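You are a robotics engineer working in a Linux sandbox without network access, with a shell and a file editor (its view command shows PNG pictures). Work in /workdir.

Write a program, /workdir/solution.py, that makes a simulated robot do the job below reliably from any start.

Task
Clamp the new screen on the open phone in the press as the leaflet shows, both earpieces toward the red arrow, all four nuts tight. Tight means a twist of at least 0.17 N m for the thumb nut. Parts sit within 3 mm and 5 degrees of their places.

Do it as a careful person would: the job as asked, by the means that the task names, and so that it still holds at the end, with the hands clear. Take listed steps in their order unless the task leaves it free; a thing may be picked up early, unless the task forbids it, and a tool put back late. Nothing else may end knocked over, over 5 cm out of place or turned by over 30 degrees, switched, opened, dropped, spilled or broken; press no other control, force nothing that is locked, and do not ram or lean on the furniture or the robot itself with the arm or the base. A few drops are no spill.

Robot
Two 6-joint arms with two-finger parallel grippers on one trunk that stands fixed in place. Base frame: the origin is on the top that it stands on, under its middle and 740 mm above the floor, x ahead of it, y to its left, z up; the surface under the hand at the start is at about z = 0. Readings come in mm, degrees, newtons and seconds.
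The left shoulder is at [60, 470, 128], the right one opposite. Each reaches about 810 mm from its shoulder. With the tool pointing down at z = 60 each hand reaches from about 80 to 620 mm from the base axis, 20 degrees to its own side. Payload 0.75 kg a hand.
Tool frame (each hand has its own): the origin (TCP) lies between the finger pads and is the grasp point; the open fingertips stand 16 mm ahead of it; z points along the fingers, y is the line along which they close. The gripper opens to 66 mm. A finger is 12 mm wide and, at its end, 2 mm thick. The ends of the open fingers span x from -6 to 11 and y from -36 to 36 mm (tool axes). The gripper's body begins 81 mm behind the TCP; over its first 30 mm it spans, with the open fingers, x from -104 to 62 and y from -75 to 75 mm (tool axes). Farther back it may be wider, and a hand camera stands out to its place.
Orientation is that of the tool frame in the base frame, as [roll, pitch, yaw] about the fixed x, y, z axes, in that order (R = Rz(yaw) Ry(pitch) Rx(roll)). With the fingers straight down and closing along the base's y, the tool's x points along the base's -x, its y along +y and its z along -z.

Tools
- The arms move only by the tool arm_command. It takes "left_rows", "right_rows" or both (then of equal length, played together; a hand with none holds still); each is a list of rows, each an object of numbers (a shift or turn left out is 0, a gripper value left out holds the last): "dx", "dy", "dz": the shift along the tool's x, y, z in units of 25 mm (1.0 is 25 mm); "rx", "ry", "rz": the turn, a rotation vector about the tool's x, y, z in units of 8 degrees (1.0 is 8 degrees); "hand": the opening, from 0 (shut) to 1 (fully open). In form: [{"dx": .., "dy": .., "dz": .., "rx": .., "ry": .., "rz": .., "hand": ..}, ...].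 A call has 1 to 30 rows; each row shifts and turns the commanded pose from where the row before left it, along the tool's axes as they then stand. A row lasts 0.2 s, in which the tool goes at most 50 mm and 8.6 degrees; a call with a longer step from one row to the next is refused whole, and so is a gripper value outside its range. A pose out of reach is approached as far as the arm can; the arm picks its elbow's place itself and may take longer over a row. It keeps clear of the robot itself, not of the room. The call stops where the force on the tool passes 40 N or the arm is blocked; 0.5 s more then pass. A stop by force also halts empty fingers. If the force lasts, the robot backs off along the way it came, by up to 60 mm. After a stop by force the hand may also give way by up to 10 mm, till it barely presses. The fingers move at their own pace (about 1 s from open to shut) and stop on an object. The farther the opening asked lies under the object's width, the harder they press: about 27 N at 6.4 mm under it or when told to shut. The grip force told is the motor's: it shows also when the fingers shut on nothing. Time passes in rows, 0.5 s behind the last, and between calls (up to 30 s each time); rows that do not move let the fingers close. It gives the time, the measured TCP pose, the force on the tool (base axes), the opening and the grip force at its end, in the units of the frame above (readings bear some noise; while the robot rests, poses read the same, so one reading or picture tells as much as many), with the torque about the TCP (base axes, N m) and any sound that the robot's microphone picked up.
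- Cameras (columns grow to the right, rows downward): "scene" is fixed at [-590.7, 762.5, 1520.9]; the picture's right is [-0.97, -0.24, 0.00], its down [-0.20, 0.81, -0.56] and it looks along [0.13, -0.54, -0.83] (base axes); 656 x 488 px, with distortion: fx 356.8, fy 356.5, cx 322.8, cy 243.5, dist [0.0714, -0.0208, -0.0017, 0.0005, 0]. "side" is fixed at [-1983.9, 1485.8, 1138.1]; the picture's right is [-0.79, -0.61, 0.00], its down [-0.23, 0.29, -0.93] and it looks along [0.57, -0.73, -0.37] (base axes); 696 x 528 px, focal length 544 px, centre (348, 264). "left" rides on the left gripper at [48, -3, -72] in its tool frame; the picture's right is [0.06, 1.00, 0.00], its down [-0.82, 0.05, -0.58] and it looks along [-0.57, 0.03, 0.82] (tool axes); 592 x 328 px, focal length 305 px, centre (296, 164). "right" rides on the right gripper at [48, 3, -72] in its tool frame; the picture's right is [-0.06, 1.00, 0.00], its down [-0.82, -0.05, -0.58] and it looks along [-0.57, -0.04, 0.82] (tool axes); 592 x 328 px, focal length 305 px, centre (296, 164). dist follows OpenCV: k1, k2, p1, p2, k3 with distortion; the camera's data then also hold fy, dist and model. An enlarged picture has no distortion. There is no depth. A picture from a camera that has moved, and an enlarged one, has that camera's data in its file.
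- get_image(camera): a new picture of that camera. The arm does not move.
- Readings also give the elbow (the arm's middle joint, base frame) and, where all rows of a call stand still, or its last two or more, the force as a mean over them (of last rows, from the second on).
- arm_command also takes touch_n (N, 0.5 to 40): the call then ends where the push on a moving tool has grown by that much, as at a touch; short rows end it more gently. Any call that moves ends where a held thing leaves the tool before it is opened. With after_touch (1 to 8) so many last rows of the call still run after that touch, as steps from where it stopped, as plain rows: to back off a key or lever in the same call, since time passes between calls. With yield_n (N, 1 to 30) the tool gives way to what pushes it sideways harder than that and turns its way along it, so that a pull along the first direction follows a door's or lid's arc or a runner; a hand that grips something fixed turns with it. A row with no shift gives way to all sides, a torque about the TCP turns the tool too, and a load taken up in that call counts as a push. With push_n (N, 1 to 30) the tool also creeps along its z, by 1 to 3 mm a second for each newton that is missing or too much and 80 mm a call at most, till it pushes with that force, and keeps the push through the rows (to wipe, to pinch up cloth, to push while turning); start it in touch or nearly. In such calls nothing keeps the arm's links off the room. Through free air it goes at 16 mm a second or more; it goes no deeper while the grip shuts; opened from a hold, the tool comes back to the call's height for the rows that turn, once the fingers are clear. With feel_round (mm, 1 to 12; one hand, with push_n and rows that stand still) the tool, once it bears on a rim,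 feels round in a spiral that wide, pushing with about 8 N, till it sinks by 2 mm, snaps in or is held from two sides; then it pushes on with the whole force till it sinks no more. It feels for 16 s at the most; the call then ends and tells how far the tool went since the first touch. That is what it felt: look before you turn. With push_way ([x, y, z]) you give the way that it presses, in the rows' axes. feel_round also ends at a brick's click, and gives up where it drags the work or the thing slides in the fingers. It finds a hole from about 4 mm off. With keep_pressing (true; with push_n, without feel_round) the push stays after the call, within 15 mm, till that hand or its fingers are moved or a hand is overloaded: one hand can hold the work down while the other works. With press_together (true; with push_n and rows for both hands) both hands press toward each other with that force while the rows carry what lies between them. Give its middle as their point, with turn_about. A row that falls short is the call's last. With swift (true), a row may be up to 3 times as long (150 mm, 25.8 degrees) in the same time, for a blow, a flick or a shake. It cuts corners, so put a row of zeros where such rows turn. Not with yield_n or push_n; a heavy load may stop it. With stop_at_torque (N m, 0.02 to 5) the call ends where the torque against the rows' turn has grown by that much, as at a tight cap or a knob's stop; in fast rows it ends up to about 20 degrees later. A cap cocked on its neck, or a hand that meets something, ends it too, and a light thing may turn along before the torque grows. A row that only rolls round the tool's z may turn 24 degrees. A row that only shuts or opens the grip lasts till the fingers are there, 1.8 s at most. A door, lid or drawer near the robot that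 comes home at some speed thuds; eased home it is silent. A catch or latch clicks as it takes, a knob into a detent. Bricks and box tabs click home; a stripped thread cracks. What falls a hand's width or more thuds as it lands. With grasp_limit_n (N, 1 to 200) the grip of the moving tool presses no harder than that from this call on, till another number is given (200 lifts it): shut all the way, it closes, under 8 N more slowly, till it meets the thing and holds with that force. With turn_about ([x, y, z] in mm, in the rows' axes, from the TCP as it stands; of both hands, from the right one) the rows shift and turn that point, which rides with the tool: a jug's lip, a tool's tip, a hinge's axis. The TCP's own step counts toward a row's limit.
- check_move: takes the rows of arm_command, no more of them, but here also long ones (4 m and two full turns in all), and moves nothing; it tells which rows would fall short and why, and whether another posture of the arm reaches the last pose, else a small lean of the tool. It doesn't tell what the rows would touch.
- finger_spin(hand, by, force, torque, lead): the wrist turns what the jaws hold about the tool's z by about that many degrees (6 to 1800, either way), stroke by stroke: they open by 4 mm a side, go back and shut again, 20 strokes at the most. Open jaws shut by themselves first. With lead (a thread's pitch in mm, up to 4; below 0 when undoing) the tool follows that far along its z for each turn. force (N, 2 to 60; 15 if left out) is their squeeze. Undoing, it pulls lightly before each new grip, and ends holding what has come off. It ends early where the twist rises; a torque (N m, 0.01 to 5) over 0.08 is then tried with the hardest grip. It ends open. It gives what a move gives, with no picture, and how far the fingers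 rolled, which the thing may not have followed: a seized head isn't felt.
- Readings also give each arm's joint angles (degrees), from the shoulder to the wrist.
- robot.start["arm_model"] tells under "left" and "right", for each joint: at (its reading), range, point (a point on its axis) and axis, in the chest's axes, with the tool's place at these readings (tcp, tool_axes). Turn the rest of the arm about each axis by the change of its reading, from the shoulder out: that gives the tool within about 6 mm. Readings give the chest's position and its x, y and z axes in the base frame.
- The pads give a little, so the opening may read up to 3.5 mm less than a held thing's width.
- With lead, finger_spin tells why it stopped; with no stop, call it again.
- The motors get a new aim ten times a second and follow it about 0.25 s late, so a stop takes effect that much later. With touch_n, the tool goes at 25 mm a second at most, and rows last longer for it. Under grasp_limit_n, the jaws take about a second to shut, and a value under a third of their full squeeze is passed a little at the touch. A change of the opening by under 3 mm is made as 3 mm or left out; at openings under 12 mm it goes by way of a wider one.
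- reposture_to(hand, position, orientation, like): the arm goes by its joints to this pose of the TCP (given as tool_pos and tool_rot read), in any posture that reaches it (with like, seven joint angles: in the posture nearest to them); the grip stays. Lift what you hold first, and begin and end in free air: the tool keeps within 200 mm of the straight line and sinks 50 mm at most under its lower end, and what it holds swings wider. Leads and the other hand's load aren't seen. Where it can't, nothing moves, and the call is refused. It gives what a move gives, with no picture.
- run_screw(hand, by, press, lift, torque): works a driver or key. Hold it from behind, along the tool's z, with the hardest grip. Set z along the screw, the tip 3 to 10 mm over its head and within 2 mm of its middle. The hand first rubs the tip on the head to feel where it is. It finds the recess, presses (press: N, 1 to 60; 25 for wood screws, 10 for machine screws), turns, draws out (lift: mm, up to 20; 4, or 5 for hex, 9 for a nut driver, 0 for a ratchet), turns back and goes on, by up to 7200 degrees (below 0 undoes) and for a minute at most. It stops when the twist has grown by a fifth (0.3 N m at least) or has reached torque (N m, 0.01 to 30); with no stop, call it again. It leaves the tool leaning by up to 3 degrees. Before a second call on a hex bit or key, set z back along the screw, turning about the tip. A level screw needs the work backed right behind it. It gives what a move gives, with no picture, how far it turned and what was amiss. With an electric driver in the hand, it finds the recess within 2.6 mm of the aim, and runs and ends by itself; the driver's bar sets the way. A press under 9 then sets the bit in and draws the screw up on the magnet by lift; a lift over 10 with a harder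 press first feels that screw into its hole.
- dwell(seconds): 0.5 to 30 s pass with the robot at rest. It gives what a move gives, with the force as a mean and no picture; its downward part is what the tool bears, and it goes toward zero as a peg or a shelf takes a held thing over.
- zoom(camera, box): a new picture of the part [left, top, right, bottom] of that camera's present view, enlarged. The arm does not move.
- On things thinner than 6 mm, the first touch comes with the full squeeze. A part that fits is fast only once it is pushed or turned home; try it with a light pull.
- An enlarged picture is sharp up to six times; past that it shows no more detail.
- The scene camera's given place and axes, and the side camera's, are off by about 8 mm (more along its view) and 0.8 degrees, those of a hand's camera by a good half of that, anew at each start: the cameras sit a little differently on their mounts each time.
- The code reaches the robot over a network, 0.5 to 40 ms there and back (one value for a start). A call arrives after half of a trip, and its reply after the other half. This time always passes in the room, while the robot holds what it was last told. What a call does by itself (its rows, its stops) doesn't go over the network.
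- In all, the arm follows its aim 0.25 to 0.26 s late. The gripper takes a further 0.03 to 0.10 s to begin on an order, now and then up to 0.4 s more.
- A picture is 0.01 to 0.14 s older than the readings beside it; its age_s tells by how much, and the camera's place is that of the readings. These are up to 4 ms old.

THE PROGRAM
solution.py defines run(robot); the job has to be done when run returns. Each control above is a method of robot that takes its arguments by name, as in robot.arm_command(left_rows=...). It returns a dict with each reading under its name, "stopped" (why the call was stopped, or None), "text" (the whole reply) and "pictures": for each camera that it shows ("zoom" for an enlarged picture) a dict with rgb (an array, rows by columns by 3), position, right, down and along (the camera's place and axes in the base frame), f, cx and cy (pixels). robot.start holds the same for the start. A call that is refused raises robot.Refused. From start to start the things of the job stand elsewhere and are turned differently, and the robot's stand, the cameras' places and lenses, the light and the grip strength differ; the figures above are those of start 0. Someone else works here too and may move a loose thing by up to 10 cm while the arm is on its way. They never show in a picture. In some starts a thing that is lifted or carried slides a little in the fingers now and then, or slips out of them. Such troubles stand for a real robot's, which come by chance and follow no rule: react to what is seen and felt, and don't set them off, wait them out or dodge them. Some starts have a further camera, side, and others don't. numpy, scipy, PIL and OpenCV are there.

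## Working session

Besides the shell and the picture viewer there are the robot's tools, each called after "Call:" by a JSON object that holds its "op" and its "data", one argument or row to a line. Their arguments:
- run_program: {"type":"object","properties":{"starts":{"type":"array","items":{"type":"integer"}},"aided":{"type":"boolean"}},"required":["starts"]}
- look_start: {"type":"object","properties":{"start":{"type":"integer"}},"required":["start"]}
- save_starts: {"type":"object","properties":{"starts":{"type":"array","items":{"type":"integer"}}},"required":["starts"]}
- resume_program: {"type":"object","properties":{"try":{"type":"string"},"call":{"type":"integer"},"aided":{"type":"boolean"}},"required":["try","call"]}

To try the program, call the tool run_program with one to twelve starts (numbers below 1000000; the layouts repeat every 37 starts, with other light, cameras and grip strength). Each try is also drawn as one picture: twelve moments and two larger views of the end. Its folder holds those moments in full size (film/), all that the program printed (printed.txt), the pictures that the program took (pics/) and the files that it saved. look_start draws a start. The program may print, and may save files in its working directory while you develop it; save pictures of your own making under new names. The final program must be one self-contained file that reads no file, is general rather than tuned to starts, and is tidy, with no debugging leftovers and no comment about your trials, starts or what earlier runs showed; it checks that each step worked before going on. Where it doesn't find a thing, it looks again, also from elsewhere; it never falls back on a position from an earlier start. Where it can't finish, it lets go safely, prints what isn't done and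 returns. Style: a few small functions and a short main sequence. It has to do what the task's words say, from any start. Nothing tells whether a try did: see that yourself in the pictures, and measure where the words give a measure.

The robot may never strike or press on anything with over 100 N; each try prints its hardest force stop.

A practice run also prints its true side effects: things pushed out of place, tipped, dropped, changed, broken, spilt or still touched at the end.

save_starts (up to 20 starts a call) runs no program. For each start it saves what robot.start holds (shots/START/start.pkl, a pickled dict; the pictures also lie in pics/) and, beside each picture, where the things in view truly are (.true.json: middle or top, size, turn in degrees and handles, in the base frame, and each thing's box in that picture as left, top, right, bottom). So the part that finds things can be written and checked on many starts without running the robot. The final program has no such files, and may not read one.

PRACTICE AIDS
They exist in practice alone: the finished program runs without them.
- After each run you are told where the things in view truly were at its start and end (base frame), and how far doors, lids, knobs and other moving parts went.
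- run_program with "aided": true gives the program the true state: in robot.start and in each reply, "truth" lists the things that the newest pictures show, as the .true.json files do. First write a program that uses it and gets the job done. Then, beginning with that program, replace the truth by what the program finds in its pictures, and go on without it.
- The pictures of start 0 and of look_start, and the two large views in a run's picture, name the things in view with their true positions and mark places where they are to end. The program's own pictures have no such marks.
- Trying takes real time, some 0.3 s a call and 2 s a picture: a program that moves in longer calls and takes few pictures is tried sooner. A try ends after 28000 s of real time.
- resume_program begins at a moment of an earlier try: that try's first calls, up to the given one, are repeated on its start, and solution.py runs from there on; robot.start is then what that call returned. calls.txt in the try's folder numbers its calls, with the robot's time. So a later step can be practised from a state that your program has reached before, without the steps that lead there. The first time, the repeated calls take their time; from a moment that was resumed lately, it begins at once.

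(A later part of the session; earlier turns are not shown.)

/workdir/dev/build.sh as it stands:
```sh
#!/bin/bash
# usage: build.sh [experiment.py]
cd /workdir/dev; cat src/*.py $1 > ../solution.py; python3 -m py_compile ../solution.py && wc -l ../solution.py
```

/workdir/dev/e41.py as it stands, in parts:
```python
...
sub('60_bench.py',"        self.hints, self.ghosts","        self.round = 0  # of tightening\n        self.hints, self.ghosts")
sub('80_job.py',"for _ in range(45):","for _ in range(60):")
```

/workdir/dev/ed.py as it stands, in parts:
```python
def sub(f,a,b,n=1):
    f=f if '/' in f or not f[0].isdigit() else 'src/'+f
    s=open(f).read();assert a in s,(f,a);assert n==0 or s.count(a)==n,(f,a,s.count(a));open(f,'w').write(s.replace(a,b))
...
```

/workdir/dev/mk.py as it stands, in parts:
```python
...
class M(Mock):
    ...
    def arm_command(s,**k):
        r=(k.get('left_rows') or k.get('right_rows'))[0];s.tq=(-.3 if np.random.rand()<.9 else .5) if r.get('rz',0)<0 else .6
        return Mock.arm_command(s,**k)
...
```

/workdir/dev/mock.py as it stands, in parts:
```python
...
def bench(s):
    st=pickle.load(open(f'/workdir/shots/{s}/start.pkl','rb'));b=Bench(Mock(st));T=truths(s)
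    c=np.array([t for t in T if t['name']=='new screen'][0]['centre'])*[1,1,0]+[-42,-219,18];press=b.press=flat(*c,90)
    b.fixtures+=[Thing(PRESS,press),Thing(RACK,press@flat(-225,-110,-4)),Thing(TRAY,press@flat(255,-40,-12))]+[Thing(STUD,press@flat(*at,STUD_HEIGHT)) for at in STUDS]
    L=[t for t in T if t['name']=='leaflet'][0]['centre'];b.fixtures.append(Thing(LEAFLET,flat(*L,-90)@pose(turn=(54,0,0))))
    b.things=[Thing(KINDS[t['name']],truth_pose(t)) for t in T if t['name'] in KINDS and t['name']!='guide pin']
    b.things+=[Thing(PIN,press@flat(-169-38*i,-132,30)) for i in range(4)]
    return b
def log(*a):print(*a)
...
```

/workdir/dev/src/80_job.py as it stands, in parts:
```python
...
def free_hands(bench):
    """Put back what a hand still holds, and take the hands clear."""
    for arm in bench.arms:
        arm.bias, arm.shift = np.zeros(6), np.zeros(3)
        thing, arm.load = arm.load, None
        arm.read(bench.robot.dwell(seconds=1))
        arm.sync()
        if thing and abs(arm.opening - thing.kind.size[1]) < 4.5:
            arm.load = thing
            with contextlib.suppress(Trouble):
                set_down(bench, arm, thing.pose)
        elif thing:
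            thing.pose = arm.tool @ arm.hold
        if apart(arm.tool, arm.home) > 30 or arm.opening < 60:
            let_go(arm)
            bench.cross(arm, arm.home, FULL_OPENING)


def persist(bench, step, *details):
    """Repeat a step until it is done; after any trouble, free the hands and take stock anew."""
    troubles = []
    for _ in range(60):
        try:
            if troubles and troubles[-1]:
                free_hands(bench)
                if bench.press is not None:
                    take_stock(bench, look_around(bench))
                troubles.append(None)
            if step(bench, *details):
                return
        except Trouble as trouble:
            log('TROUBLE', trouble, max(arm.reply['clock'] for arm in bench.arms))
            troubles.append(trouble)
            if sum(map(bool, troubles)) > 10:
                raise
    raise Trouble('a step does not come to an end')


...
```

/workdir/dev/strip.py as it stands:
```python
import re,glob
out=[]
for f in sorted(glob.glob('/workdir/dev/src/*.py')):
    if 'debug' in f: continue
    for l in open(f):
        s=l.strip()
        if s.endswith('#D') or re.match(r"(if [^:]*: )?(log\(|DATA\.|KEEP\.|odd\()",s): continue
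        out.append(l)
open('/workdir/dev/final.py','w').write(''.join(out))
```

```bash
cd /workdir/dev; sed -n 900,1370p final.py
```

```text
def grip_of(kind, pitch, bite, shift=0):
    """The tool's pose in the frame of a thing that it grips."""
    middle = 0 if kind is NUT and not pitch else PAD_MIDDLE
    return flat(shift, 0, -kind.hold) @ DOWN @ pose(turn=(0, pitch, 0)) @ flat(-middle, 0, bite - TIP)


class Bench:
    """The arms and all that stands around them."""

    def __init__(self, robot):
        self.robot = robot
        self.arms = [Arm(robot, side) for side in ('right', 'left')]
        self.press, self.holes, self.studs, self.things, self.surveys = None, [], [], [], 0
        self.round = 0  # of tightening
        self.hints, self.ghosts = [], []  # where parts may stand, and finds that a close look did not bear out
        self.fixtures = [Thing(TABLE, flat()), post(0, 0, 52, 50), post(0, 0, 36, 100), post(0, 0, 26, 600)]
        for arm in self.arms:
            x, y, _ = arm.links.shoulder
            self.fixtures += [post(x, y, 109, 20), post(x, y, 67, 170)]
            arm.home = flat(x + 260, y, 230) @ DOWN

    def loose(self, kind):
        return [thing for thing in self.things if thing.kind is kind and not thing.seated]

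    def missing(self, kind):
        return kind.count - sum(thing.kind is kind for thing in self.things)

    def nearest(self, frame):
        return min(self.arms, key=lambda arm: norm(arm.links.shoulder - frame[:3, 3]))

    def vacant(self, place, kind=NUT):
        return not any(thing.kind is kind and thing.seated and apart(thing.pose, place) < 5 for thing in self.things)

    def tall(self):
        return [thing for thing in self.obstacles() if thing.top > CRUISE - 10]

    def obstacles(self, but=None):
        left_out = [but] + [arm.load for arm in self.arms]
        return [thing for thing in self.fixtures + self.things if thing not in left_out]

    def strain(self, arm, tools):
        """How awkward poses are for an arm (infinite out of reach)."""
        q = arm.joints_for(tools)
        tilt = np.degrees(np.arccos(np.clip(-tools[..., 2, 2], -1, 1)))
        cost = tilt / 8 + abs(q[..., 5]) / 90 + np.maximum(60 - q[..., 2], 0) / 7 + 3 * arm.stopped_near(tools)
        return np.where(arm.reaches(tools, WORK_ELBOW) & (tilt < 60) & (abs(tools[..., 2, 1]) < .3), cost, np.inf)

    def best_pose(self, arm, tools, lift, opening, obstacles):
        """Cost and index of the best among poses that the hand comes down to from lift mm above."""
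        costs = np.maximum(self.strain(arm, tools), self.strain(arm, raised(tools, lift)))
        points, best = hand_points(opening), (np.inf, 0)
        for index in np.argsort(costs):
            if costs[index] >= best[0]:
                break
            hand = apply(tools[index], points)
            if clearance(hand, obstacles) > .7 and arm.keeps_clear(tools[index]):
                best = min(best, (costs[index] + max(7 - clearance(hand + 6 * UP, obstacles), 0) / 2, index))
        return best

    def plan(self, thing, targets, lift, arms, upright=False):
        """The best move that carries a thing to one of these targets, or None.  upright: with the tool along its z."""
        kind, obstacles, width, best = thing.kind, self.obstacles(thing), thing.kind.size[1], (np.inf, None)
        lean = max(lean_of(thing.pose), lean_of(targets[0]))
        pitches = [0] if upright else PITCHES if lean < 15 else sorted(range(-174, 181, 6), key=abs)
        shifts = (0, 12, -12, 24, -24) if kind.size[0] > 50 else [0]
        sets = [kind.turns] if len(kind.turns) > 1 else [kind.turns, kind.turns @ flat(yaw=180)]
        options = itertools.product((0, 1.5, 3, 5, 6, 8, 11), (6, 3.5), shifts, pitches, arms, sets)
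        for shallow, gap, shift, pitch, arm, turns in options:
            cost = abs(shift) / 5 + shallow / 3 + (6 - gap) / 3
            if cost + (abs(pitch) / 4 if lean < 15 else 0) >= best[0] or kind.hold + kind.bite - shallow < 1.4:
                continue
            grip, opening = grip_of(kind, pitch, kind.bite - shallow, shift), min(width + 2 * gap, FULL_OPENING)
            places = (targets[:, None] @ turns).reshape(-1, 4, 4)
            if cost + self.strain(arm, places @ grip).min() >= best[0]:
                continue
            take, i = self.best_pose(arm, thing.pose @ turns @ grip, min(lift, 15), opening, obstacles)
            if cost + take < best[0]:
                put, j = self.best_pose(arm, places @ grip, lift, width + 6, obstacles)
                if cost + take + put < best[0]:
                    best = cost + take + put, Move(arm, turns[i] @ grip, opening, places[j] @ inv(turns[i]))
        return best[1]

    def far_over(self, move):
        """Whether a move stretches its arm far over to the other arm's side."""
        over = -move.target[1, 3] * np.sign(move.arm.links.shoulder[1])
        return over > 25 and self.strain(move.arm, move.target @ move.grip) > 2.8

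    def plan_aside(self, thing, arms, goal):
        """The best move that sets a thing down in a free place on its way to a goal, as upright as it can, or None."""
        kind, spots, lean = thing.kind, lattice((110, -420, 10), (410, 300, 10), 20), lean_of(thing.pose)
        if kind is PIN and lean < 15:
            holes = [hole for hole in self.holes if all(other.distance(hole[:3, 3]) > 3 for other in self.things)]
            return self.plan(thing, np.array(holes), 15, arms) if holes else None
        room = np.min([other.distance(spots) for other in self.obstacles(thing) if other.kind is not TABLE], 0)
        spots = spots[(room > norm(kind.size[:2]) / 2 + 22) & (norm(spots - thing.middle, axis=1) > 35)] * [1, 1, 0]
        stretch = np.maximum(norm(spots - self.nearest(goal).links.shoulder, axis=1), 500)
        spots = spots[np.argsort(stretch + norm(spots - thing.middle, axis=1) / 4)]
        rolls = (90, 98) if lean > 115 else (0, 18) if lean > 60 else [0]
        for roll, batch in itertools.product(rolls, np.array_split(spots[:80], 8)):
            sweep = 360 if roll else 180 if kind.size[0] > 50 else 1
            stances = [kind.lying(roll, yaw) @ kind.turns[0] for yaw in range(0, sweep, 30)]
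            height = -Thing(kind, stances[0]).points()[:, 2].min()
            targets = [pose(spot + height * UP) @ stance for spot in batch for stance in stances]
            move = targets and self.plan(thing, np.array(targets), 15, arms)
            if move:
                return move

    def plan_push(self, thing, arm):
        """The pose of the shut fingers and the shift that best push a thing out into the open, or None."""
        kind, obstacles = thing.kind, self.obstacles()
        rim = lowered(oblong(*kind.size[:2], min(kind.radius, kind.size[1] / 2 - .1), 9), kind.size[2] - 5.5)
        places, ways = apply(thing.pose, rim[:, :3] + 12 * rim[:, 6:9]), -rim[:, 6:9] @ thing.pose[:3, :3].T * [1, 1, 0]
        ends = thing.middle + 45 * ways
        rooms = np.min([other.distance(ends) for other in self.fixtures if other.kind is not TABLE], 0)
        levers = abs(np.cross(places - thing.middle, ways)[:, 2])
        tips = np.array([flat(yaw=yaw) @ DOWN @ pose(turn=(0, pitch, 0)) @ flat(-PAD_MIDDLE, 0, -TIP)
                         for yaw in range(0, 360, 20) for pitch in (0, -16, 16, -32, 32)])
        for index in np.argsort(levers / 5 - rooms):
            tools = pose(places[index]) @ tips
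            cost, best = self.best_pose(arm, tools, 15, 0, obstacles)
            if cost < np.inf:
                return tools[best], 55 * ways[index]

    # ------------------------------------------------------------ moving about

    def outline(self, arm, opening=None):
        """Points of the hand and its load, in the tool's frame."""
        points = hand_points(max(opening or 0, arm.opening))
        return np.vstack([points, Thing(arm.load.kind, arm.hold).points()]) if arm.load else points

    def travel(self, arm, goal, opening=None):
        """Take a hand to a pose; the other arm makes room first."""
        for other in self.arms:
            if other is not arm and apart(other.tool, other.home) > 30:
                self.cross(other, other.home)
        self.cross(arm, goal, opening)

    def route(self, arm, start, end, points):
        """The joints' course between two poses, on a detour where these points would pass close by something tall."""
        hub = arm.links.shoulder * [1, .55, 0] + [190, 0, 0]
        hubs = [pose(hub + max(tool[2, 3], 160) * UP - tool[:3, 3]) @ tool for tool in (start, end)]
        out, back = (arm.leaned(pose(unit(tool[:3, 3] * [1, 1, 0]) * max(210 - norm(tool[:2, 3]), 0)) @ tool)
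                     for tool in (start, end))
        tall, best = self.tall(), (-np.inf, None)
        for detour in ([], hubs[:1], hubs[1:], hubs, [out, *hubs, back]):
            course = sum(map(arm.course, [start, *detour], [*detour, end]), [])
            room = min(clearance(apply(arm.tool_at(q), points), tall) for q in course)
            if room > best[0] + 3:
                best = room, course
            if best[0] > 15:
                break
        return best[1]

    def cross(self, arm, goal, opening=None):
        """Take the hand up, across and down to a pose."""
        points = self.outline(arm, opening)
        start, end = (arm.leaned(raised(tool, max(CRUISE - apply(tool, points)[:, 2].min(), 0)))
                      for tool in (arm.tool, goal))
        if start[2, 3] > arm.tool[2, 3] + 3:
            arm.glide(start, 20)
        arrived = arm.follow(self.route(arm, start, end, points), opening) and arm.glide(goal, 15)
        by_friction = arm.q[2] < TRAVEL_ELBOW + 10 and norm(arm.tool[:3, 3] - goal[:3, 3]) < 70
        if not (arrived or by_friction and arm.glide(goal, 10)):
            arm.stops.append(goal)
            raise Trouble('the %s arm was stopped on its way' % arm.side)

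    def vantages(self, arm, point):
        """The poses from which a hand's camera has a close view of a point."""
        cases = itertools.product(range(-150, 151, 30), (0, -15, 15, -30))
        tools = np.array([vantage(arm, point, bearing(arm, point) + yaw, pitch, 0, 190) for yaw, pitch in cases])
        points, obstacles = self.outline(arm, FULL_OPENING), self.obstacles()
        return np.array([tool for tool in tools[arm.reaches(tools) & (arm.stopped_near(tools) == 0)]
                         if clearance(apply(tool, points), obstacles) > 10 and arm.keeps_clear(tool)])


# ---------------------------------------------------------------- taking stock

LEVELS = [((10, 18), (3, 3, .7, .3, .3, 3), True),  # chart heights and doubt for parts that rest level,
          (range(10, 90, 11), (4, 4, 4, 8, 8, 4), False)]  # and for those that lean or have fallen


def best_views(bench, views, point):
    """The three views that show a point best."""
    sharp, tall = np.array([sharpness(view, point[None])[0] for view in views]), bench.tall()
    seeing = (views[i] for i in np.argsort(-sharp) if sharp[i])
    unhindered = (view for view in seeing if clearance(np.linspace(point, view.pose[:3, 3], 40), tall) > 0)
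    return list(itertools.islice(unhindered, 3))


def block(views, thing, others, within=60):
    """Tell the views what may hide a part of this thing."""
    near = [other for other in others if other.kind is not TABLE and other.distance(thing.points()).min() < within]
    for view in views:
        view.blockers = near


def overlaps(thing, others, depth):
    """Whether a thing reaches this deep into another one, or another's middle lies in it."""
    points = thing.points(-thing.kind.radius / 3)
    return any(other.distance(points).min() < -depth or thing.distance(other.middle) < 0
               or other.distance(thing.middle) < 1 for other in others)


def examine(bench, thing, guesses, views, doubt):
    """The best fit of a thing's shape from these guesses."""
    others = [other for other in bench.obstacles(thing) if other.kind is not STUD or thing.kind is not NUT]
    block(views, thing, others, 40)
    return max((Fit(thing.kind.shape, guess, views, doubt) for guess in guesses), key=lambda fit: fit.merit)


def support(things, point):
    """The height of the topmost of these things at a place."""
    return max(TRAY_RESTS if thing.kind is TRAY else thing.pose[2, 3] for thing in things
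               if thing.distance(np.r_[point[:2], thing.pose[2, 3]]) < 3)


def admit(bench, kind, candidates, views, doubt, solid):
    """Add the best of some candidates, pairs of score and pose, to the things that are known."""
    rated = []
    for score, frame in candidates:
        seeing = best_views(bench, views, Thing(kind, frame).middle)
        if seeing:
            guesses = [frame, frame @ flat(yaw=180)] if len(kind.turns) == 1 else [frame]
            fit = examine(bench, Thing(kind, frame), guesses, seeing, doubt)
            doubts = sum(ghost.kind is kind and apart(ghost.pose, fit.pose) < 10 for ghost in bench.ghosts)
            rated.append((score + fit.merit - .2 * doubts, Thing(kind, fit.pose)))
        if len(rated) > 2 * kind.count + 3:
            break
    for rating, thing in sorted(rated, key=lambda pair: -pair[0]):
        double = kind is NUT and any(other.kind is NUT and norm((other.middle - thing.middle)[:2]) < 17
                                     for other in bench.things)
        absurd = double or clearance(thing.points(), bench.obstacles()) > 12 or overlaps(thing, solid + bench.things, 3)
        if bench.missing(kind) and rating > (1.1 if kind is NUT else 1.25) and not absurd:
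            bench.things.append(thing)


def candidates(bench, kind, charts, resting):
    """The likeliest free places in some charts."""
    height = kind.size.min()
    lying = flat(z=-height / 2) @ kind.lying(90 if kind is PIN else 0)
    sweep = 1 if kind is NUT else 360 / min(len(kind.turns), 2)
    spots = [spot for chart in charts for spot in chart.spots(placed(kind.shape, lying), sweep, 50)]
    grounds = bench.fixtures + [thing for thing in bench.things if thing.seated or kind is NUT is not thing.kind]
    for score, frame in sorted(spots, key=lambda spot: -spot[0]):
        drop = frame[2, 3] - height - support(grounds, frame[:3, 3]) if resting else 0
        frame = raised(frame, -drop) @ lying
        if abs(drop) < 9 and not overlaps(Thing(kind, frame), bench.obstacles(), 4):
            yield score, frame


def take_stock(bench, views):
    """Find the loose parts: first where they were last known, then all over the bench."""
    known = [(.55, thing) for thing in bench.things if not thing.seated] + [(.75, thing) for thing in bench.hints]
    bench.things = [thing for thing in bench.things if thing.seated]
    chart = functools.cache(lambda height: Chart(views, height))
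    for kind in PARTS:
        places = [(score, thing.pose) for score, thing in known if thing.kind is kind]
        admit(bench, kind, places, views, (2, 2, 1, .5, .5, 3), [])
    for (heights, doubt, resting), kind in itertools.product(LEVELS, PARTS):
        if bench.missing(kind):
            admit(bench, kind, candidates(bench, kind, map(chart, heights), resting), views, doubt, bench.fixtures)


def faces(foot, press):
    """Whether a leaflet with its foot here has the press before it."""
    aside, ahead, _ = apply(inv(foot), press[:3, 3])
    return abs(aside) < LEAFLET.size[0] / 2 and -300 < ahead < -PRESS.size[1] / 2


def find_fixtures(views, press):
    """The wall, the leaflet, the tray and the rack."""
    chart, found = Chart(views, 10), []
    for kind, sweep in ((LEAFLET, 360), (TRAY, 180), (RACK, 180)):
        spots = (spot for _, spot in chart.spots(kind.shape, sweep, 50)
                 if clearance(spot[None, :3, 3], [press] + found) > 5)
        spot = next((spot for spot in spots if kind is not LEAFLET or faces(spot, press.pose)), None)
        fit = spot is not None and Fit(kind.shape, spot, views, (4, 4, 4, .1, .1, 2))
        if not fit or fit.merit < .3:
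            raise Trouble('the %s is not to be seen' % kind.name)
        frame = flat(*fit.pose[:2, 3], 0, yaw_of(fit.pose))
        if kind is LEAFLET:
            found += [Thing(WALL, frame @ WALL_BEHIND), Thing(kind, frame @ LEAFLET_SLOPE)]
        else:
            found.append(Thing(kind, raised(frame, kind.size[2])))
    return found


# ---------------------------------------------------------------- looking around

SURVEY_SHIFTS = np.array([[0, 0, 0], [-35, -70, 0], [25, 70, 0], [-60, 50, -20], [20, -30, -20]])


def look_around(bench):
    """Pictures of the whole bench: each hand rolls its camera round above one half, each time from elsewhere."""
    views, shift = [], SURVEY_SHIFTS[bench.surveys % len(SURVEY_SHIFTS)]
    bench.surveys += 1
    for arm in bench.arms:
        side = np.sign(arm.links.shoulder[1])
        place = np.array([270, 220 * side - 50, 240]) + shift
        for yaw in (150, 90, 30, -30, -90, -150):
            bench.travel(arm, flat(*place, bearing(arm, place) - side * yaw) @ DOWN, FULL_OPENING)
            views.append(arm.picture())
    return views


def search_press(views):
    """The press's pose as the best of these views shows it, or None."""
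    fits = [sight(press_shape, spot @ flat(yaw=yaw), view, (12, 12, 8, 3, 3, 3))[0] for view in views
            for _, spot in Chart([view], PRESS_TOP).spots(press_shape, 360, 2) for yaw in (0, 180)]
    best = max(fits, key=lambda fit: fit.count * fit.match)
    return best.pose if best.match > .7 and best.count > 60 else None


def sightings_of(views, press):
    """The sightings of the press in one hand's views: where it is expected, or else wherever each view shows it."""
    sightings = list(filter(None, (sight_press(view, press) for view in views)))
    if len(sightings) >= 3:
        return sightings
    finds = ((view, search_press([view])) for view in views)
    return list(filter(None, (sight_press(view, at) for view, at in finds if at is not None)))


def calibrate_on_press(bench, press, survey):
    """Look at the press from many sides with each hand, and calibrate by that; returns the press's pose."""
    views, fingers = {arm: [] for arm in bench.arms}, {}
    for arm in bench.arms[::-1]:
        for number, tool in enumerate(calibration_poses(arm, press)):
            if number:
                arm.glide(tool)
            else:
                bench.travel(arm, tool)
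            views[arm].append(arm.picture())
        fingers[arm] = sight_fingers(views[arm] + [view for view in survey if view.arm is arm])
    for attempt in range(3):
        sightings = {arm: sightings_of(views[arm], press) for arm in bench.arms}
        if min(map(len, sightings.values())) < (6 if attempt == 2 else 1):
            raise Trouble('the press is not seen well enough')
        press, close = calibrate(press, sightings, fingers), sum(views.values(), [])
        for view in close + survey:
            view.place()
        press = max(press, press @ flat(yaw=180),
                    key=lambda at: Fit(press_shape, at, close, [.5] * 6, [3, 2], False).count)
    return press


def stud_frame(bench, top):
    """The top of a stud, leaned by the few degrees that the nearer arm needs to reach a nut on it."""
    frame = bench.nearest(top).leaned(pose(top[:3, 3] + 25 * UP) @ DOWN, WORK_ELBOW) @ inv(DOWN)
    frame[:3, 3] = top[:3, 3]
    return frame


def get_bearings(bench):
    """Find the press, calibrate the arms on it, and find all else."""
    survey = look_around(bench)
    rough = search_press(survey)
    if rough is None:
        raise Trouble('the press is not to be seen')
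    press = calibrate_on_press(bench, flat(*rough[:2, 3], PRESS_TOP, yaw_of(rough)), survey)
    fixtures = [Thing(PRESS, press)] + [Thing(STUD, press @ flat(*at, STUD_HEIGHT)) for at in STUDS]
    fixtures += find_fixtures(survey, fixtures[0])
    bench.press, bench.fixtures = press, bench.fixtures + fixtures
    bench.studs = [stud_frame(bench, thing.pose) for thing in fixtures if thing.kind is STUD]
    rack = fixtures[-1].pose
    bench.holes = sorted((press @ flat(*at, PIN_HEIGHT) for at in HOLES), key=lambda hole: -apart(hole, rack))
    bench.hints = [Thing(PIN, hole) for hole in [rack @ flat(*at) for at in RACK_HOLES] + bench.holes]
    take_stock(bench, survey)
    if any(map(bench.missing, PARTS)):
        take_stock(bench, survey + look_around(bench))
    return True


# ---------------------------------------------------------------- taking things up and setting them down

PADS = flat(PAD_MIDDLE, 0, 10)  # a held thing pivots about this point of the tool
NUDGES = [(0, 0), (0, 0), (.8, 0), (-.8, 0), (0, .8), (0, -.8), (1.2, 1.2), (-1.2, -1.2)]


def refit(bench, thing, views, shift, tilt, others=()):
    """Correct a thing's pose by these views; False if they do not show it there.  others: further guesses."""
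    doubt = (shift, shift, shift, tilt, tilt, 10 if thing.kind is NUT else tilt)
    fit = examine(bench, thing, [thing.pose, *others], views, doubt)
    rivals = [other for other in bench.things if other is not thing]
    least = .37 if thing.kind is NUT and apart(fit.pose, bench.press) < 140 else .55  # black nuts on the dark press
    if fit.merit > least and fit.worst > least - .13 and not overlaps(Thing(thing.kind, fit.pose), rivals, 4):
        thing.pose = fit.pose
    return thing.pose is fit.pose


def identify(bench, thing, view):
    """Find out just how a thing lies that is known only roughly; False if it is not there."""
    kind, middle = thing.kind, pose(thing.middle)
    if kind is not NUT:
        return refit(bench, thing, [view], 4, 3) or refit(bench, thing, [view], 6, 10)
    flipped = middle @ kind.lying(180)
    if refit(bench, thing, [view], 3.5, 3, [middle @ kind.lying(), flipped]) and thing_matches(thing, view):
        return True
    return refit(bench, thing, [view], 4, 12, [raised(middle, 4) @ kind.lying(roll, yaw)
                                               for roll in (30, 60, 90, 120, 150) for yaw in range(0, 360, 30)])


def thing_matches(thing, view):
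    return Fit(thing.kind.shape, thing.pose, [view], [.1] * 6, [2], False).match > .78


def look_over(bench, arm, thing, tool):
    """Look closely at a thing and its neighbours, from near a pose of the tool; returns the view."""
    vantages = bench.vantages(arm, thing.middle)
    if not len(vantages):
        raise Trouble('the %s cannot be looked at' % thing.kind.name)
    nearness = abs(arm.joints_for(vantages) - arm.joints_for(tool)) @ [1, 1, 1, 1, 1, .5]
    for vantage_point in vantages[np.argsort(nearness)[[0, min(5, len(vantages) - 1)]]]:
        view = view_from(bench, arm, vantage_point, thing)
        if identify(bench, thing, view):
            for other in bench.things:
                if other is not thing and not other.seated and other.kind is NUT and thing.distance(other.middle) < 35:
                    identify(bench, other, view)
            if thing.kind is NUT and 45 < lean_of(thing.pose) < 135:
                find_collar(bench, arm, thing, view, vantages)
            return view
    bench.ghosts.append(thing)
    raise Trouble('the %s is not where it was' % thing.kind.name)


def view_from(bench, arm, tool, thing):
    bench.travel(arm, tool, FULL_OPENING)
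    return arm.close_up(thing.points(30))


def find_collar(bench, arm, nut, view, vantages):
    """Settle which end of a nut on its side has the collar, by looking at it from both ends."""
    sides = ((vantages @ arm.mount)[:, :3, 3] - nut.middle) @ nut.pose[:3, 2]
    views = [view_from(bench, arm, vantages[index], nut) for index in (sides.argmin(), sides.argmax())]
    refit(bench, nut, views + [view], 2, 4, [nut.pose @ pose((0, 0, -NUT_HEAD_HEIGHT), (180, 0, 0))])


def check_grip(arm, kind):
    if not -4.5 < arm.opening - kind.size[1] < 2.5:
        raise Trouble('the fingers do not hold the %s' % kind.name)


def refit_hold(bench, arm, slide):
    """Correct where the load sits in the fingers, having slid that far at most; returns how far it has pivoted."""
    kind, shape = arm.load.kind, arm.load.kind.shape
    check_grip(arm, kind)
    if kind in (BED, PAD):
        shape = slab_shape(RED if kind is BED else GREEN, arm.opening + .4)
    held = Thing(kind, arm.tool @ arm.hold)
    view = arm.close_up(held.points(6))
    block([view], held, bench.obstacles(), 20)
    for wide in (1, 3):
        doubt = np.array([slide * wide, .6, 1.5 * wide, 1, 5 * wide, 8 if kind is NUT else 1.5])
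        fit = Fit(placed(shape, inv(PADS) @ arm.hold), view.tool @ PADS, [view], doubt)
        change = inv(view.tool @ PADS) @ fit.pose
        if fit.match > .55 + .05 * wide and fit.count > 13:
            arm.hold = PADS @ change @ inv(PADS) @ arm.hold
            return twist(change)[4]
    return 0


def pick_up(bench, thing, move, view):
    arm, kind = move.arm, thing.kind
    bench.travel(arm, arm.leaned(raised(thing.pose @ move.grip, 32)), move.opening)
    near = arm.close_up(thing.points(8))
    if not (refit(bench, thing, [view, near], 1.5, 1.5) or refit(bench, thing, [near], 1.5, 1)):
        raise Trouble('the %s is no longer where it was' % kind.name)
    tool = thing.pose @ move.grip
    arm.hover(raised(tool, min(thing.points()[:, 2].max() - apply(tool, TIP * UP)[2] + 4, 24)), .9)
    if not arm.sink(tool, 9):
        raise Trouble('the fingers do not get down beside the %s' % kind.name)
```

```bash
cd /workdir/dev; python3 - <<'E'
from ed import *
sub('80_job.py',"""        except Trouble as trouble:
            log('TROUBLE', trouble, max(arm.reply['clock'] for arm in bench.arms))""","""        except (Trouble, bench.robot.Refused) as trouble:
            log('TROUBLE', trouble, max(arm.reply['clock'] for arm in bench.arms))""",1)
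sub('80_job.py',"""    except Trouble as trouble:
        seated""","""    except (Trouble, robot.Refused) as trouble:
        seated""",1)
sub('80_job.py',"""    with contextlib.suppress(Trouble):
        free_hands(bench)""","""    with contextlib.suppress(Trouble, robot.Refused):
        free_hands(bench)""",1)
E
grep -n "Refused" mock.py | head; ./build.sh; export OMP_NUM_THREADS=1; timeout 300 python3 mk.py 2 2>&1 | tail -5; python3 strip.py; sed -n 1545,1762p final.py
```

```text
1819 ../solution.py
Not done: each nut was tightened, but they do not all stay tight.
== 2 [1] 17s  pin:r(p8)  pin:r(p8)  pin:r  pin:r bed:l(p16) hone:l(p25) reen:l(p25) pad:l(p25) ASIDE  nut:r late:r  bar:r  bar:r  nut:r  nut:r  nut:r  nut:r
    nut.seated = refit(bench, nut, [arm.close_up(nut.points(10))], 2, 1.5) and apart(nut.pose, reckoned) < 4
    if not nut.seated:
        raise Trouble('a nut is not on its stud')
    error = nut.pose[2, 3] - reckoned[2, 3]
    nut.pose = reckoned if abs(error) < 1.6 else raised(reckoned, error)
    return abs(error) < 1.6


def start_nut(bench, arm, place):
    """Turn the nut that the hand has set on a stud into the thread."""
    nut, arm.load = arm.load, None
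    nut.pose, nut.seated = place @ flat(yaw=yaw_of(inv(place) @ arm.tool)), True
    turn_nut(bench, arm, nut, roll_range(bench, arm, nut)[1] - arm.q[5], stop_at_torque=SNUG)
    check_nut(bench, arm, nut)


def spin(bench, nut, *amounts):
    """Spin a nut by each of these angles in turn (below zero: up), or until it is snug."""
    arm, low, high = reach_for(bench, nut)
    for left in amounts:
        for _ in range(20):
            regrip(arm, nut, np.clip(-left / 2 - 22, low, high - 50))
            stroke = np.clip(left, low - arm.q[5], high - arm.q[5])
            left -= stroke
            if not turn_nut(bench, arm, nut, stroke, stop_at_torque=SNUG if stroke > 0 else 1) or abs(left) < 15:
                break
    check_nut(bench, arm, nut)


def bear_down(bench, arm, nut, limit, end):
    """Turn the held nut on in small steps until the twist reads this much; False if the hand rolls up to end first."""
    opening, torque = arm.opening, 0
    for _ in range(40):
        torque = twist_after(bench, arm, nut, np.clip((limit + .08 - torque) / HAND_STIFFNESS, 4, 9))
        stalled = torque > limit or torque > .3 and arm.opening > opening + .6
        if stalled or arm.q[5] > end - 4:
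            break
    nut.pose = nut.pose @ flat(yaw=min(torque / HAND_STIFFNESS, WIND_UP))
    return stalled


def tighten(bench, nut, limit, strokes):
    """Turn a nut on until the twist reads this much, in so many slow strokes at most."""
    arm, low, high = reach_for(bench, nut)
    for _ in range(strokes):
        take_hold(arm, nut, low, high)
        if bear_down(bench, arm, nut, limit, min(arm.q[5] + STROKE, high)):
            break
    let_go(arm)


def prove(bench, nut, enough):
    """Ease a nut to feel how hard it bears on its bar, and tighten it; True if it bore hard enough."""
    arm, low, high = reach_for(bench, nut)
    take_hold(arm, nut, low, high)
    start = arm.q[5]
    twist_after(bench, arm, nut, -5)
    bearing = -np.mean([twist_after(bench, arm, nut, -2.2) for _ in range(5)])
    stalled = bear_down(bench, arm, nut, TIGHT, min(start + STROKE, high))
    jammed = bearing < enough and arm.q[5] < start + 15
    at_home = check_nut(bench, arm, nut)
    if jammed:  # a nut that binds before it bears goes deeper when it is run down afresh
        spin(bench, nut, -330, 220)
    if jammed or not stalled:
        tighten(bench, nut, TIGHT, 7)
    return at_home and bearing >= enough


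def tighten_nuts(bench, nuts):
    """Go round the nuts once, as tightening one eases its neighbours; True if all four were found tight."""
    nuts = sorted(nuts, key=lambda nut: np.arctan2(*(nut.middle - bench.press[:3, 3])[:2]))
    if bench.round < len(ROUNDS):
        for nut in nuts:
            tighten(bench, nut, *ROUNDS[bench.round])
    elif all([prove(bench, nut, PROOFS[bench.round - len(ROUNDS)]) for nut in nuts]):
        return True
    bench.round += 1
    if bench.round == len(ROUNDS) + len(PROOFS):
        print('Not done: each nut was tightened, but they do not all stay tight.')
        return True


# ---------------------------------------------------------------- the job

def assembly(press, holes, studs):
    """The leaflet's steps: each kind of part with its places and its gates (see lower_into)."""
    steps, height = [(PIN, holes[:2], [PIN_DEPTH]), (PIN, holes[2:], [PIN_DEPTH])], 0
    for kind in (BED, PHONE, SCREEN, PAD, PLATE):
        steps.append((kind, [press @ flat(z=height + kind.size[2])], [STUD_HEIGHT - height, PIN_HEIGHT - height]))
        height += kind.size[2]
    steps.append((BAR, [press @ flat(x, 0, height + BAR.size[2], 90) for x, _ in STUDS[::2]], [STUD_HEIGHT - height]))
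    steps.append((NUT, [stud @ flat(z=NUT_SET) for stud in studs], [NUT.size[2] - NUT_SET]))
    return steps


def sits_at(thing, place):
    """Whether a thing is seen to sit in a place; if so, it counts as seated there."""
    kind = thing.kind
    errors = [twist(inv(place @ turn) @ thing.pose) for turn in kind.turns]
    x, y, z, *tilt, yaw = min(errors, key=lambda error: abs(error[5]))
    if kind in (PIN, NUT):
        thing.seated = np.hypot(x, y) < 3 and -9 < z < 3 and norm(tilt) < 7
    else:
        thing.seated = np.hypot(x, y) < 4 and abs(z) < 3.2 and norm([*tilt, yaw]) < 2.8
    if thing.seated:
        thing.pose = on_axis(place, thing.pose) if kind is NUT else place
    return thing.seated


def make_way(bench, thing):
    """Move what keeps a thing from being carried to its place: what lies on it, itself, or its neighbours."""
    others = riders(bench, thing) or [thing] + neighbours(bench, thing, 25)
    if not (any(put_aside(bench, other) for other in others) or push_out(bench, others[0])):
        raise Trouble('the %s cannot be gripped' % others[0].kind.name)


def put_in(bench, thing, move, view, places, gates):
    """Carry a thing to one of these places, and see that it sits there."""
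    arm, kind = move.arm, thing.kind
    pick_up(bench, thing, move, view)
    lower_into(bench, arm, move.target, gates)
    place = nearest_of(places, move.target)
    if kind is NUT:
        start_nut(bench, arm, place)
    else:
        let_go(arm)
        thing.pose = move.target
        if not (refit(bench, thing, [arm.close_up(thing.points(10))], 1.3, 1.5) and sits_at(thing, place)):
            raise Trouble('the %s does not sit in its place' % kind.name)


def install(bench, kind, places, gates):
    """Do the next thing toward filling these places; True once they are all filled."""
    free = np.array([place for place in places if bench.vacant(place, kind)])
    if not len(free):
        return True
    things = sorted(bench.loose(kind), key=lambda thing: (lean_of(thing.pose) > 15, apart(thing.pose, bench.press)))
    if not things:
        raise Trouble('a %s is not to be seen' % kind.name)
    plan = functools.partial(bench.plan, targets=free, lift=gates[0] + 3.5, upright=kind is NUT)
    moves = ((thing, plan(thing, arms=bench.arms)) for thing in things if not riders(bench, thing))
    thing, move = next((pair for pair in moves if pair[1]), (things[0], None))
    if not move:
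        return make_way(bench, thing)
    if kind in (PIN, BAR) and bench.far_over(move) and not thing.handed_over:
        thing.handed_over = True
        if put_aside(bench, thing, move.target):
            return False
    view = look_over(bench, move.arm, thing, thing.pose @ move.grip)
    if not sits_at(thing, nearest_of(free, thing.pose)) and not riders(bench, thing):
        move = plan(thing, arms=[move.arm])
        if move:
            put_in(bench, thing, move, view, free, gates)


def clamp(bench, *step):
    """Do the next thing toward four tight nuts; True once they are tight."""
    nuts = [thing for thing in bench.things if thing.kind is NUT and thing.seated]
    high = [nut for nut in nuts if height_of(bench, nut) > NUT_NEAR + 1]
    if high:
        return spin(bench, high[0], (height_of(bench, high[0]) - NUT_NEAR) * 360 / THREAD_PITCH)
    return install(bench, *step) and tighten_nuts(bench, nuts)


def free_hands(bench):
    """Put back what a hand still holds, and take the hands clear."""
    for arm in bench.arms:
        arm.bias, arm.shift = np.zeros(6), np.zeros(3)
        thing, arm.load = arm.load, None
        arm.read(bench.robot.dwell(seconds=1))
        arm.sync()
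        if thing and abs(arm.opening - thing.kind.size[1]) < 4.5:
            arm.load = thing
            with contextlib.suppress(Trouble):
                set_down(bench, arm, thing.pose)
        elif thing:
            thing.pose = arm.tool @ arm.hold
        if apart(arm.tool, arm.home) > 30 or arm.opening < 60:
            let_go(arm)
            bench.cross(arm, arm.home, FULL_OPENING)


def persist(bench, step, *details):
    """Repeat a step until it is done; after any trouble, free the hands and take stock anew."""
    troubles = []
    for _ in range(60):
        try:
            if troubles and troubles[-1]:
                free_hands(bench)
                if bench.press is not None:
                    take_stock(bench, look_around(bench))
                troubles.append(None)
            if step(bench, *details):
                return
        except (Trouble, bench.robot.Refused) as trouble:
            troubles.append(trouble)
            if sum(map(bool, troubles)) > 10:
                raise
    raise Trouble('a step does not come to an end')


def run(robot):
    bench = Bench(robot)
    try:
        free_hands(bench)
        persist(bench, get_bearings)
        *stack, nuts = assembly(bench.press, bench.holes, bench.studs)
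        for step in stack:
            persist(bench, install, *step)
        persist(bench, clamp, *nuts)
    except (Trouble, robot.Refused) as trouble:
        seated = [thing.kind for thing in bench.things if thing.seated]
        left = [kind.name for kind in PARTS if seated.count(kind) < kind.count]
        print('Not done: %s, as %s.' % (', '.join(left + ['tightening the nuts']), trouble))
    with contextlib.suppress(Trouble, robot.Refused):
        free_hands(bench)
```

```bash
cd /workdir/dev; grep -n "Refused" *.py src/*.py | grep -v "^final" | head -20; grep -l -i "refused" ../runs/03*/calls.txt ../runs/02*/calls.txt 2>/dev/null | head; grep -h -i "refused" ../runs/032*/calls.txt | head -3 | cut -c1-200; cat > x11.py <<'E'


def run(robot):
    with contextlib.suppress(Trouble, robot.Refused):
        robot.arm_command(left_rows=[dict(dx=10)])
    print('suppressed', robot.Refused)
E
./build.sh x11.py
```

```text
mk.py:6:    Refused=KeyError;tq=.6
mkres.py:16:        start=STATE['start'];Refused=robot.Refused
res.py:8:        start=STATE['start'];Refused=robot.Refused
src/30_arm.py:110:        except self.robot.Refused:
src/80_job.py:119:        except (Trouble, bench.robot.Refused) as trouble:
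src/80_job.py:137:    except (Trouble, robot.Refused) as trouble:
src/80_job.py:144:    with contextlib.suppress(Trouble, robot.Refused):
1825 ../solution.py
```

Call:
{"op": "run_program", "data": {
  "starts": [8],
  "aided": true
}}

```text
start 8: the program ran to its end; ended at 0 s after 1 calls; force stops 0; side effects: none; picture: runs/033_start8/film.png
truly, at the start (base frame, mm): press bed middle [405.0, 273.0, 18.0], turned 1.0 degrees; open phone middle [330.0, 164.0, 18.0], turned -90.0 degrees; new screen middle [408.0, 164.0, 15.0], turned -90.0 degrees; press pad middle [486.0, 164.0, 18.0], turned -90.0 degrees; pressure plate middle [366.0, -257.0, 4.0], turned -108.0 degrees; guide pin middle [498.0, -224.0, 26.0], turned 90.0 degrees; guide pin middle [498.0, -262.0, 26.0], turned 90.0 degrees; clamp bar middle [177.0, -176.0, 5.0], turned 119.0 degrees; clamp bar middle [301.0, -504.0, 5.0], turned -48.0 degrees; thumb nut middle [496.0, -35.0, 7.0], turned -104.0 degrees; thumb nut middle [291.0, -4.0, 7.0], turned 51.0 degrees; leaflet middle [637.0, -56.0, 133.0], turned -90.0 degrees
truly, at the end (base frame, mm): press bed middle [405.0, 273.0, 18.0], turned 1.0 degrees; open phone middle [330.0, 164.0, 18.0], turned -90.0 degrees; new screen middle [408.0, 164.0, 15.0], turned -90.0 degrees; press pad middle [486.0, 164.0, 18.0], turned -90.0 degrees; pressure plate middle [366.0, -257.0, 4.0], turned -108.0 degrees; guide pin middle [498.0, -224.0, 26.0], turned 90.0 degrees; guide pin middle [498.0, -262.0, 26.0], turned 90.0 degrees; clamp bar middle [177.0, -176.0, 5.0], turned 119.0 degrees; clamp bar middle [301.0, -504.0, 5.0], turned -48.0 degrees; thumb nut middle [496.0, -35.0, 7.0], turned -104.0 degrees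; thumb nut middle [291.0, -4.0, 7.0], turned 51.0 degrees; leaflet middle [637.0, -56.0, 133.0], turned -90.0 degrees
suppressed <class '__main__.Refused'>
```

```bash
cd /workdir/dev; ./build.sh; cd ../runs/032_start49; ls | head -20; ls pics | wc -l; ls pics | sed -n 1,140p | tr '\n' ' ' | cut -c1-2500; grep -n "zoom" calls.txt | sed -n 20,60p | cut -c1-120
```

```text
1819 ../solution.py
calls.txt
film
film.png
log.pkl
out.txt
pics
printed.txt
solution.py
300
000_left.json 000_left.png 000_right.json 000_right.png 000_scene.json 000_scene.png 000_side.json 000_side.png 024_right.json 024_right.png 029_right.json 029_right.png 033_right.json 033_right.png 038_right.json 038_right.png 043_right.json 043_right.png 047_right.json 047_right.png 055_left.json 055_left.png 060_left.json 060_left.png 064_left.json 064_left.png 069_left.json 069_left.png 074_left.json 074_left.png 078_left.json 078_left.png 085_left.json 085_left.png 088_left.json 088_left.png 092_left.json 092_left.png 095_left.json 095_left.png 099_left.json 099_left.png 1004_zoom.json 1004_zoom.png 1011_zoom.json 1011_zoom.png 1020_zoom.json 1020_zoom.png 102_left.json 102_left.png 106_left.json 106_left.png 1085_zoom.json 1085_zoom.png 1097_zoom.json 1097_zoom.png 109_left.json 109_left.png 1102_zoom.json 1102_zoom.png 1117_zoom.json 1117_zoom.png 1130_zoom.json 1130_zoom.png 113_left.json 113_left.png 1141_zoom.json 1141_zoom.png 120_right.json 120_right.png 1211_zoom.json 1211_zoom.png 123_right.json 123_right.png 1241_zoom.json 1241_zoom.png 1246_zoom.json 1246_zoom.png 1261_zoom.json 1261_zoom.png 1274_zoom.json 1274_zoom.png 127_right.json 127_right.png 1285_zoom.json 1285_zoom.png 130_right.json 130_right.png 133_right.json 133_right.png 1348_zoom.json 1348_zoom.png 137_right.json 137_right.png 140_right.json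 140_right.png 143_right.json 143_right.png 147_right.json 147_right.png 152_zoom.json 152_zoom.png 156_zoom.json 156_zoom.png 175_zoom.json 175_zoom.png 1833_zoom.json 1833_zoom.png 1860_zoom.json 1860_zoom.png 1893_zoom.json 1893_zoom.png 191_zoom.json 191_zoom.png 1968_zoom.json 1968_zoom.png 2001_zoom.json 2001_zoom.png 202_zoom.json 202_zoom.png 2072_zoom.json 2072_zoom.png 207_zoom.json 207_zoom.png 2103_zoom.json 2103_zoom.png 211_zoom.json 211_zoom.png 2133_zoom.json 2133_zoom.png 2165_zoom.json 2165_zoom.png 2195_zoom.json 2195_zoom.png 2216_zoom.json 2216_zoom.png 2241_zoom.json 2241_zoom.png 2272_zoom.json 2272_zoom.png 
327:327 345.4 s zoom
346:346 355.0 s zoom
350:350 357.8 s zoom
368:368 377.3 s zoom
380:380 386.7 s zoom
388:388 392.8 s zoom
404:404 406.8 s zoom
412:412 411.3 s zoom
416:416 414.1 s zoom
431:431 428.7 s zoom
446:446 440.7 s zoom
456:456 448.5 s zoom
470:470 460.7 s zoom
475:475 465.0 s zoom
479:479 467.9 s zoom
556:556 570.8 s zoom
560:560 575.0 s zoom
580:580 593.7 s zoom
589:589 600.6 s zoom
597:597 606.6 s zoom
609:609 617.0 s zoom
614:614 621.2 s zoom
618:618 624.5 s zoom
633:633 639.4 s zoom
642:642 646.1 s zoom
650:650 652.3 s zoom
662:662 662.8 s zoom
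669:669 673.6 s zoom
674:674 678.2 s zoom
687:687 693.2 s zoom
705:705 707.7 s zoom
713:713 713.7 s zoom
721:721 720.5 s zoom
725:725 723.3 s zoom
729:729 727.3 s zoom
744:744 743.0 s zoom
759:759 755.0 s zoom
771:771 765.2 s zoom
775:775 772.9 s zoom
779:779 777.9 s zoom
794:794 795.5 s zoom
```

```bash
cd /workdir/runs/032_start49/pics; python3 - <<'E'
from PIL import Image
import glob
names=['470_zoom','609_zoom','589_zoom','2165_zoom']
import os
late=sorted(glob.glob('*_right.png')+glob.glob('*_left.png'),key=lambda n:int(n.split('_')[0]))
print(late[-30:])
ims=[Image.open(n+'.png').convert('RGB').resize((592,328)) for n in names]
ims+= [Image.open(n).convert('RGB') for n in ['540_left.png'] if os.path.exists(n)]
W=Image.new('RGB',(1184,656))
for i,im in enumerate(ims[:4]): W.paste(im,(592*(i%2),328*(i//2)))
W.save('/tmp/chk.png')
E
```

```text
['085_left.png', '088_left.png', '092_left.png', '095_left.png', '099_left.png', '102_left.png', '106_left.png', '109_left.png', '113_left.png', '120_right.png', '123_right.png', '127_right.png', '130_right.png', '133_right.png', '137_right.png', '140_right.png', '143_right.png', '147_right.png', '549_right.png', '553_right.png', '557_right.png', '562_right.png', '566_right.png', '570_right.png', '576_left.png', '580_left.png', '585_left.png', '589_left.png', '593_left.png', '597_left.png']Traceback (most recent call last):
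  File "<stdin>", line 7, in <module>
    fp = builtins.open(filename, "rb")
FileNotFoundError: [Errno 2] No such file or directory: '470_zoom.png'
```

View /tmp/chk.png

```text
The path /tmp/chk.png does not exist. Please provide a valid path.
```

```bash
cd /workdir/runs/032_start49/pics; python3 - <<'E'
from PIL import Image
import glob
z=sorted(glob.glob('*_zoom.png'),key=lambda n:int(n.split('_')[0]))
print(z[28:45])
names=['585_left.png','562_right.png',z[38],z[-1]]
ims=[Image.open(n).convert('RGB').resize((592,328)) for n in names]
W=Image.new('RGB',(1184,656))
for i,im in enumerate(ims[:4]): W.paste(im,(592*(i%2),328*(i//2)))
W.save('/tmp/chk.png')
E
```

```text
['471_zoom.png', '487_zoom.png', '497_zoom.png', '511_zoom.png', '517_zoom.png', '521_zoom.png', '602_zoom.png', '606_zoom.png', '626_zoom.png', '635_zoom.png', '644_zoom.png', '656_zoom.png', '661_zoom.png', '665_zoom.png', '681_zoom.png', '690_zoom.png', '698_zoom.png']
```

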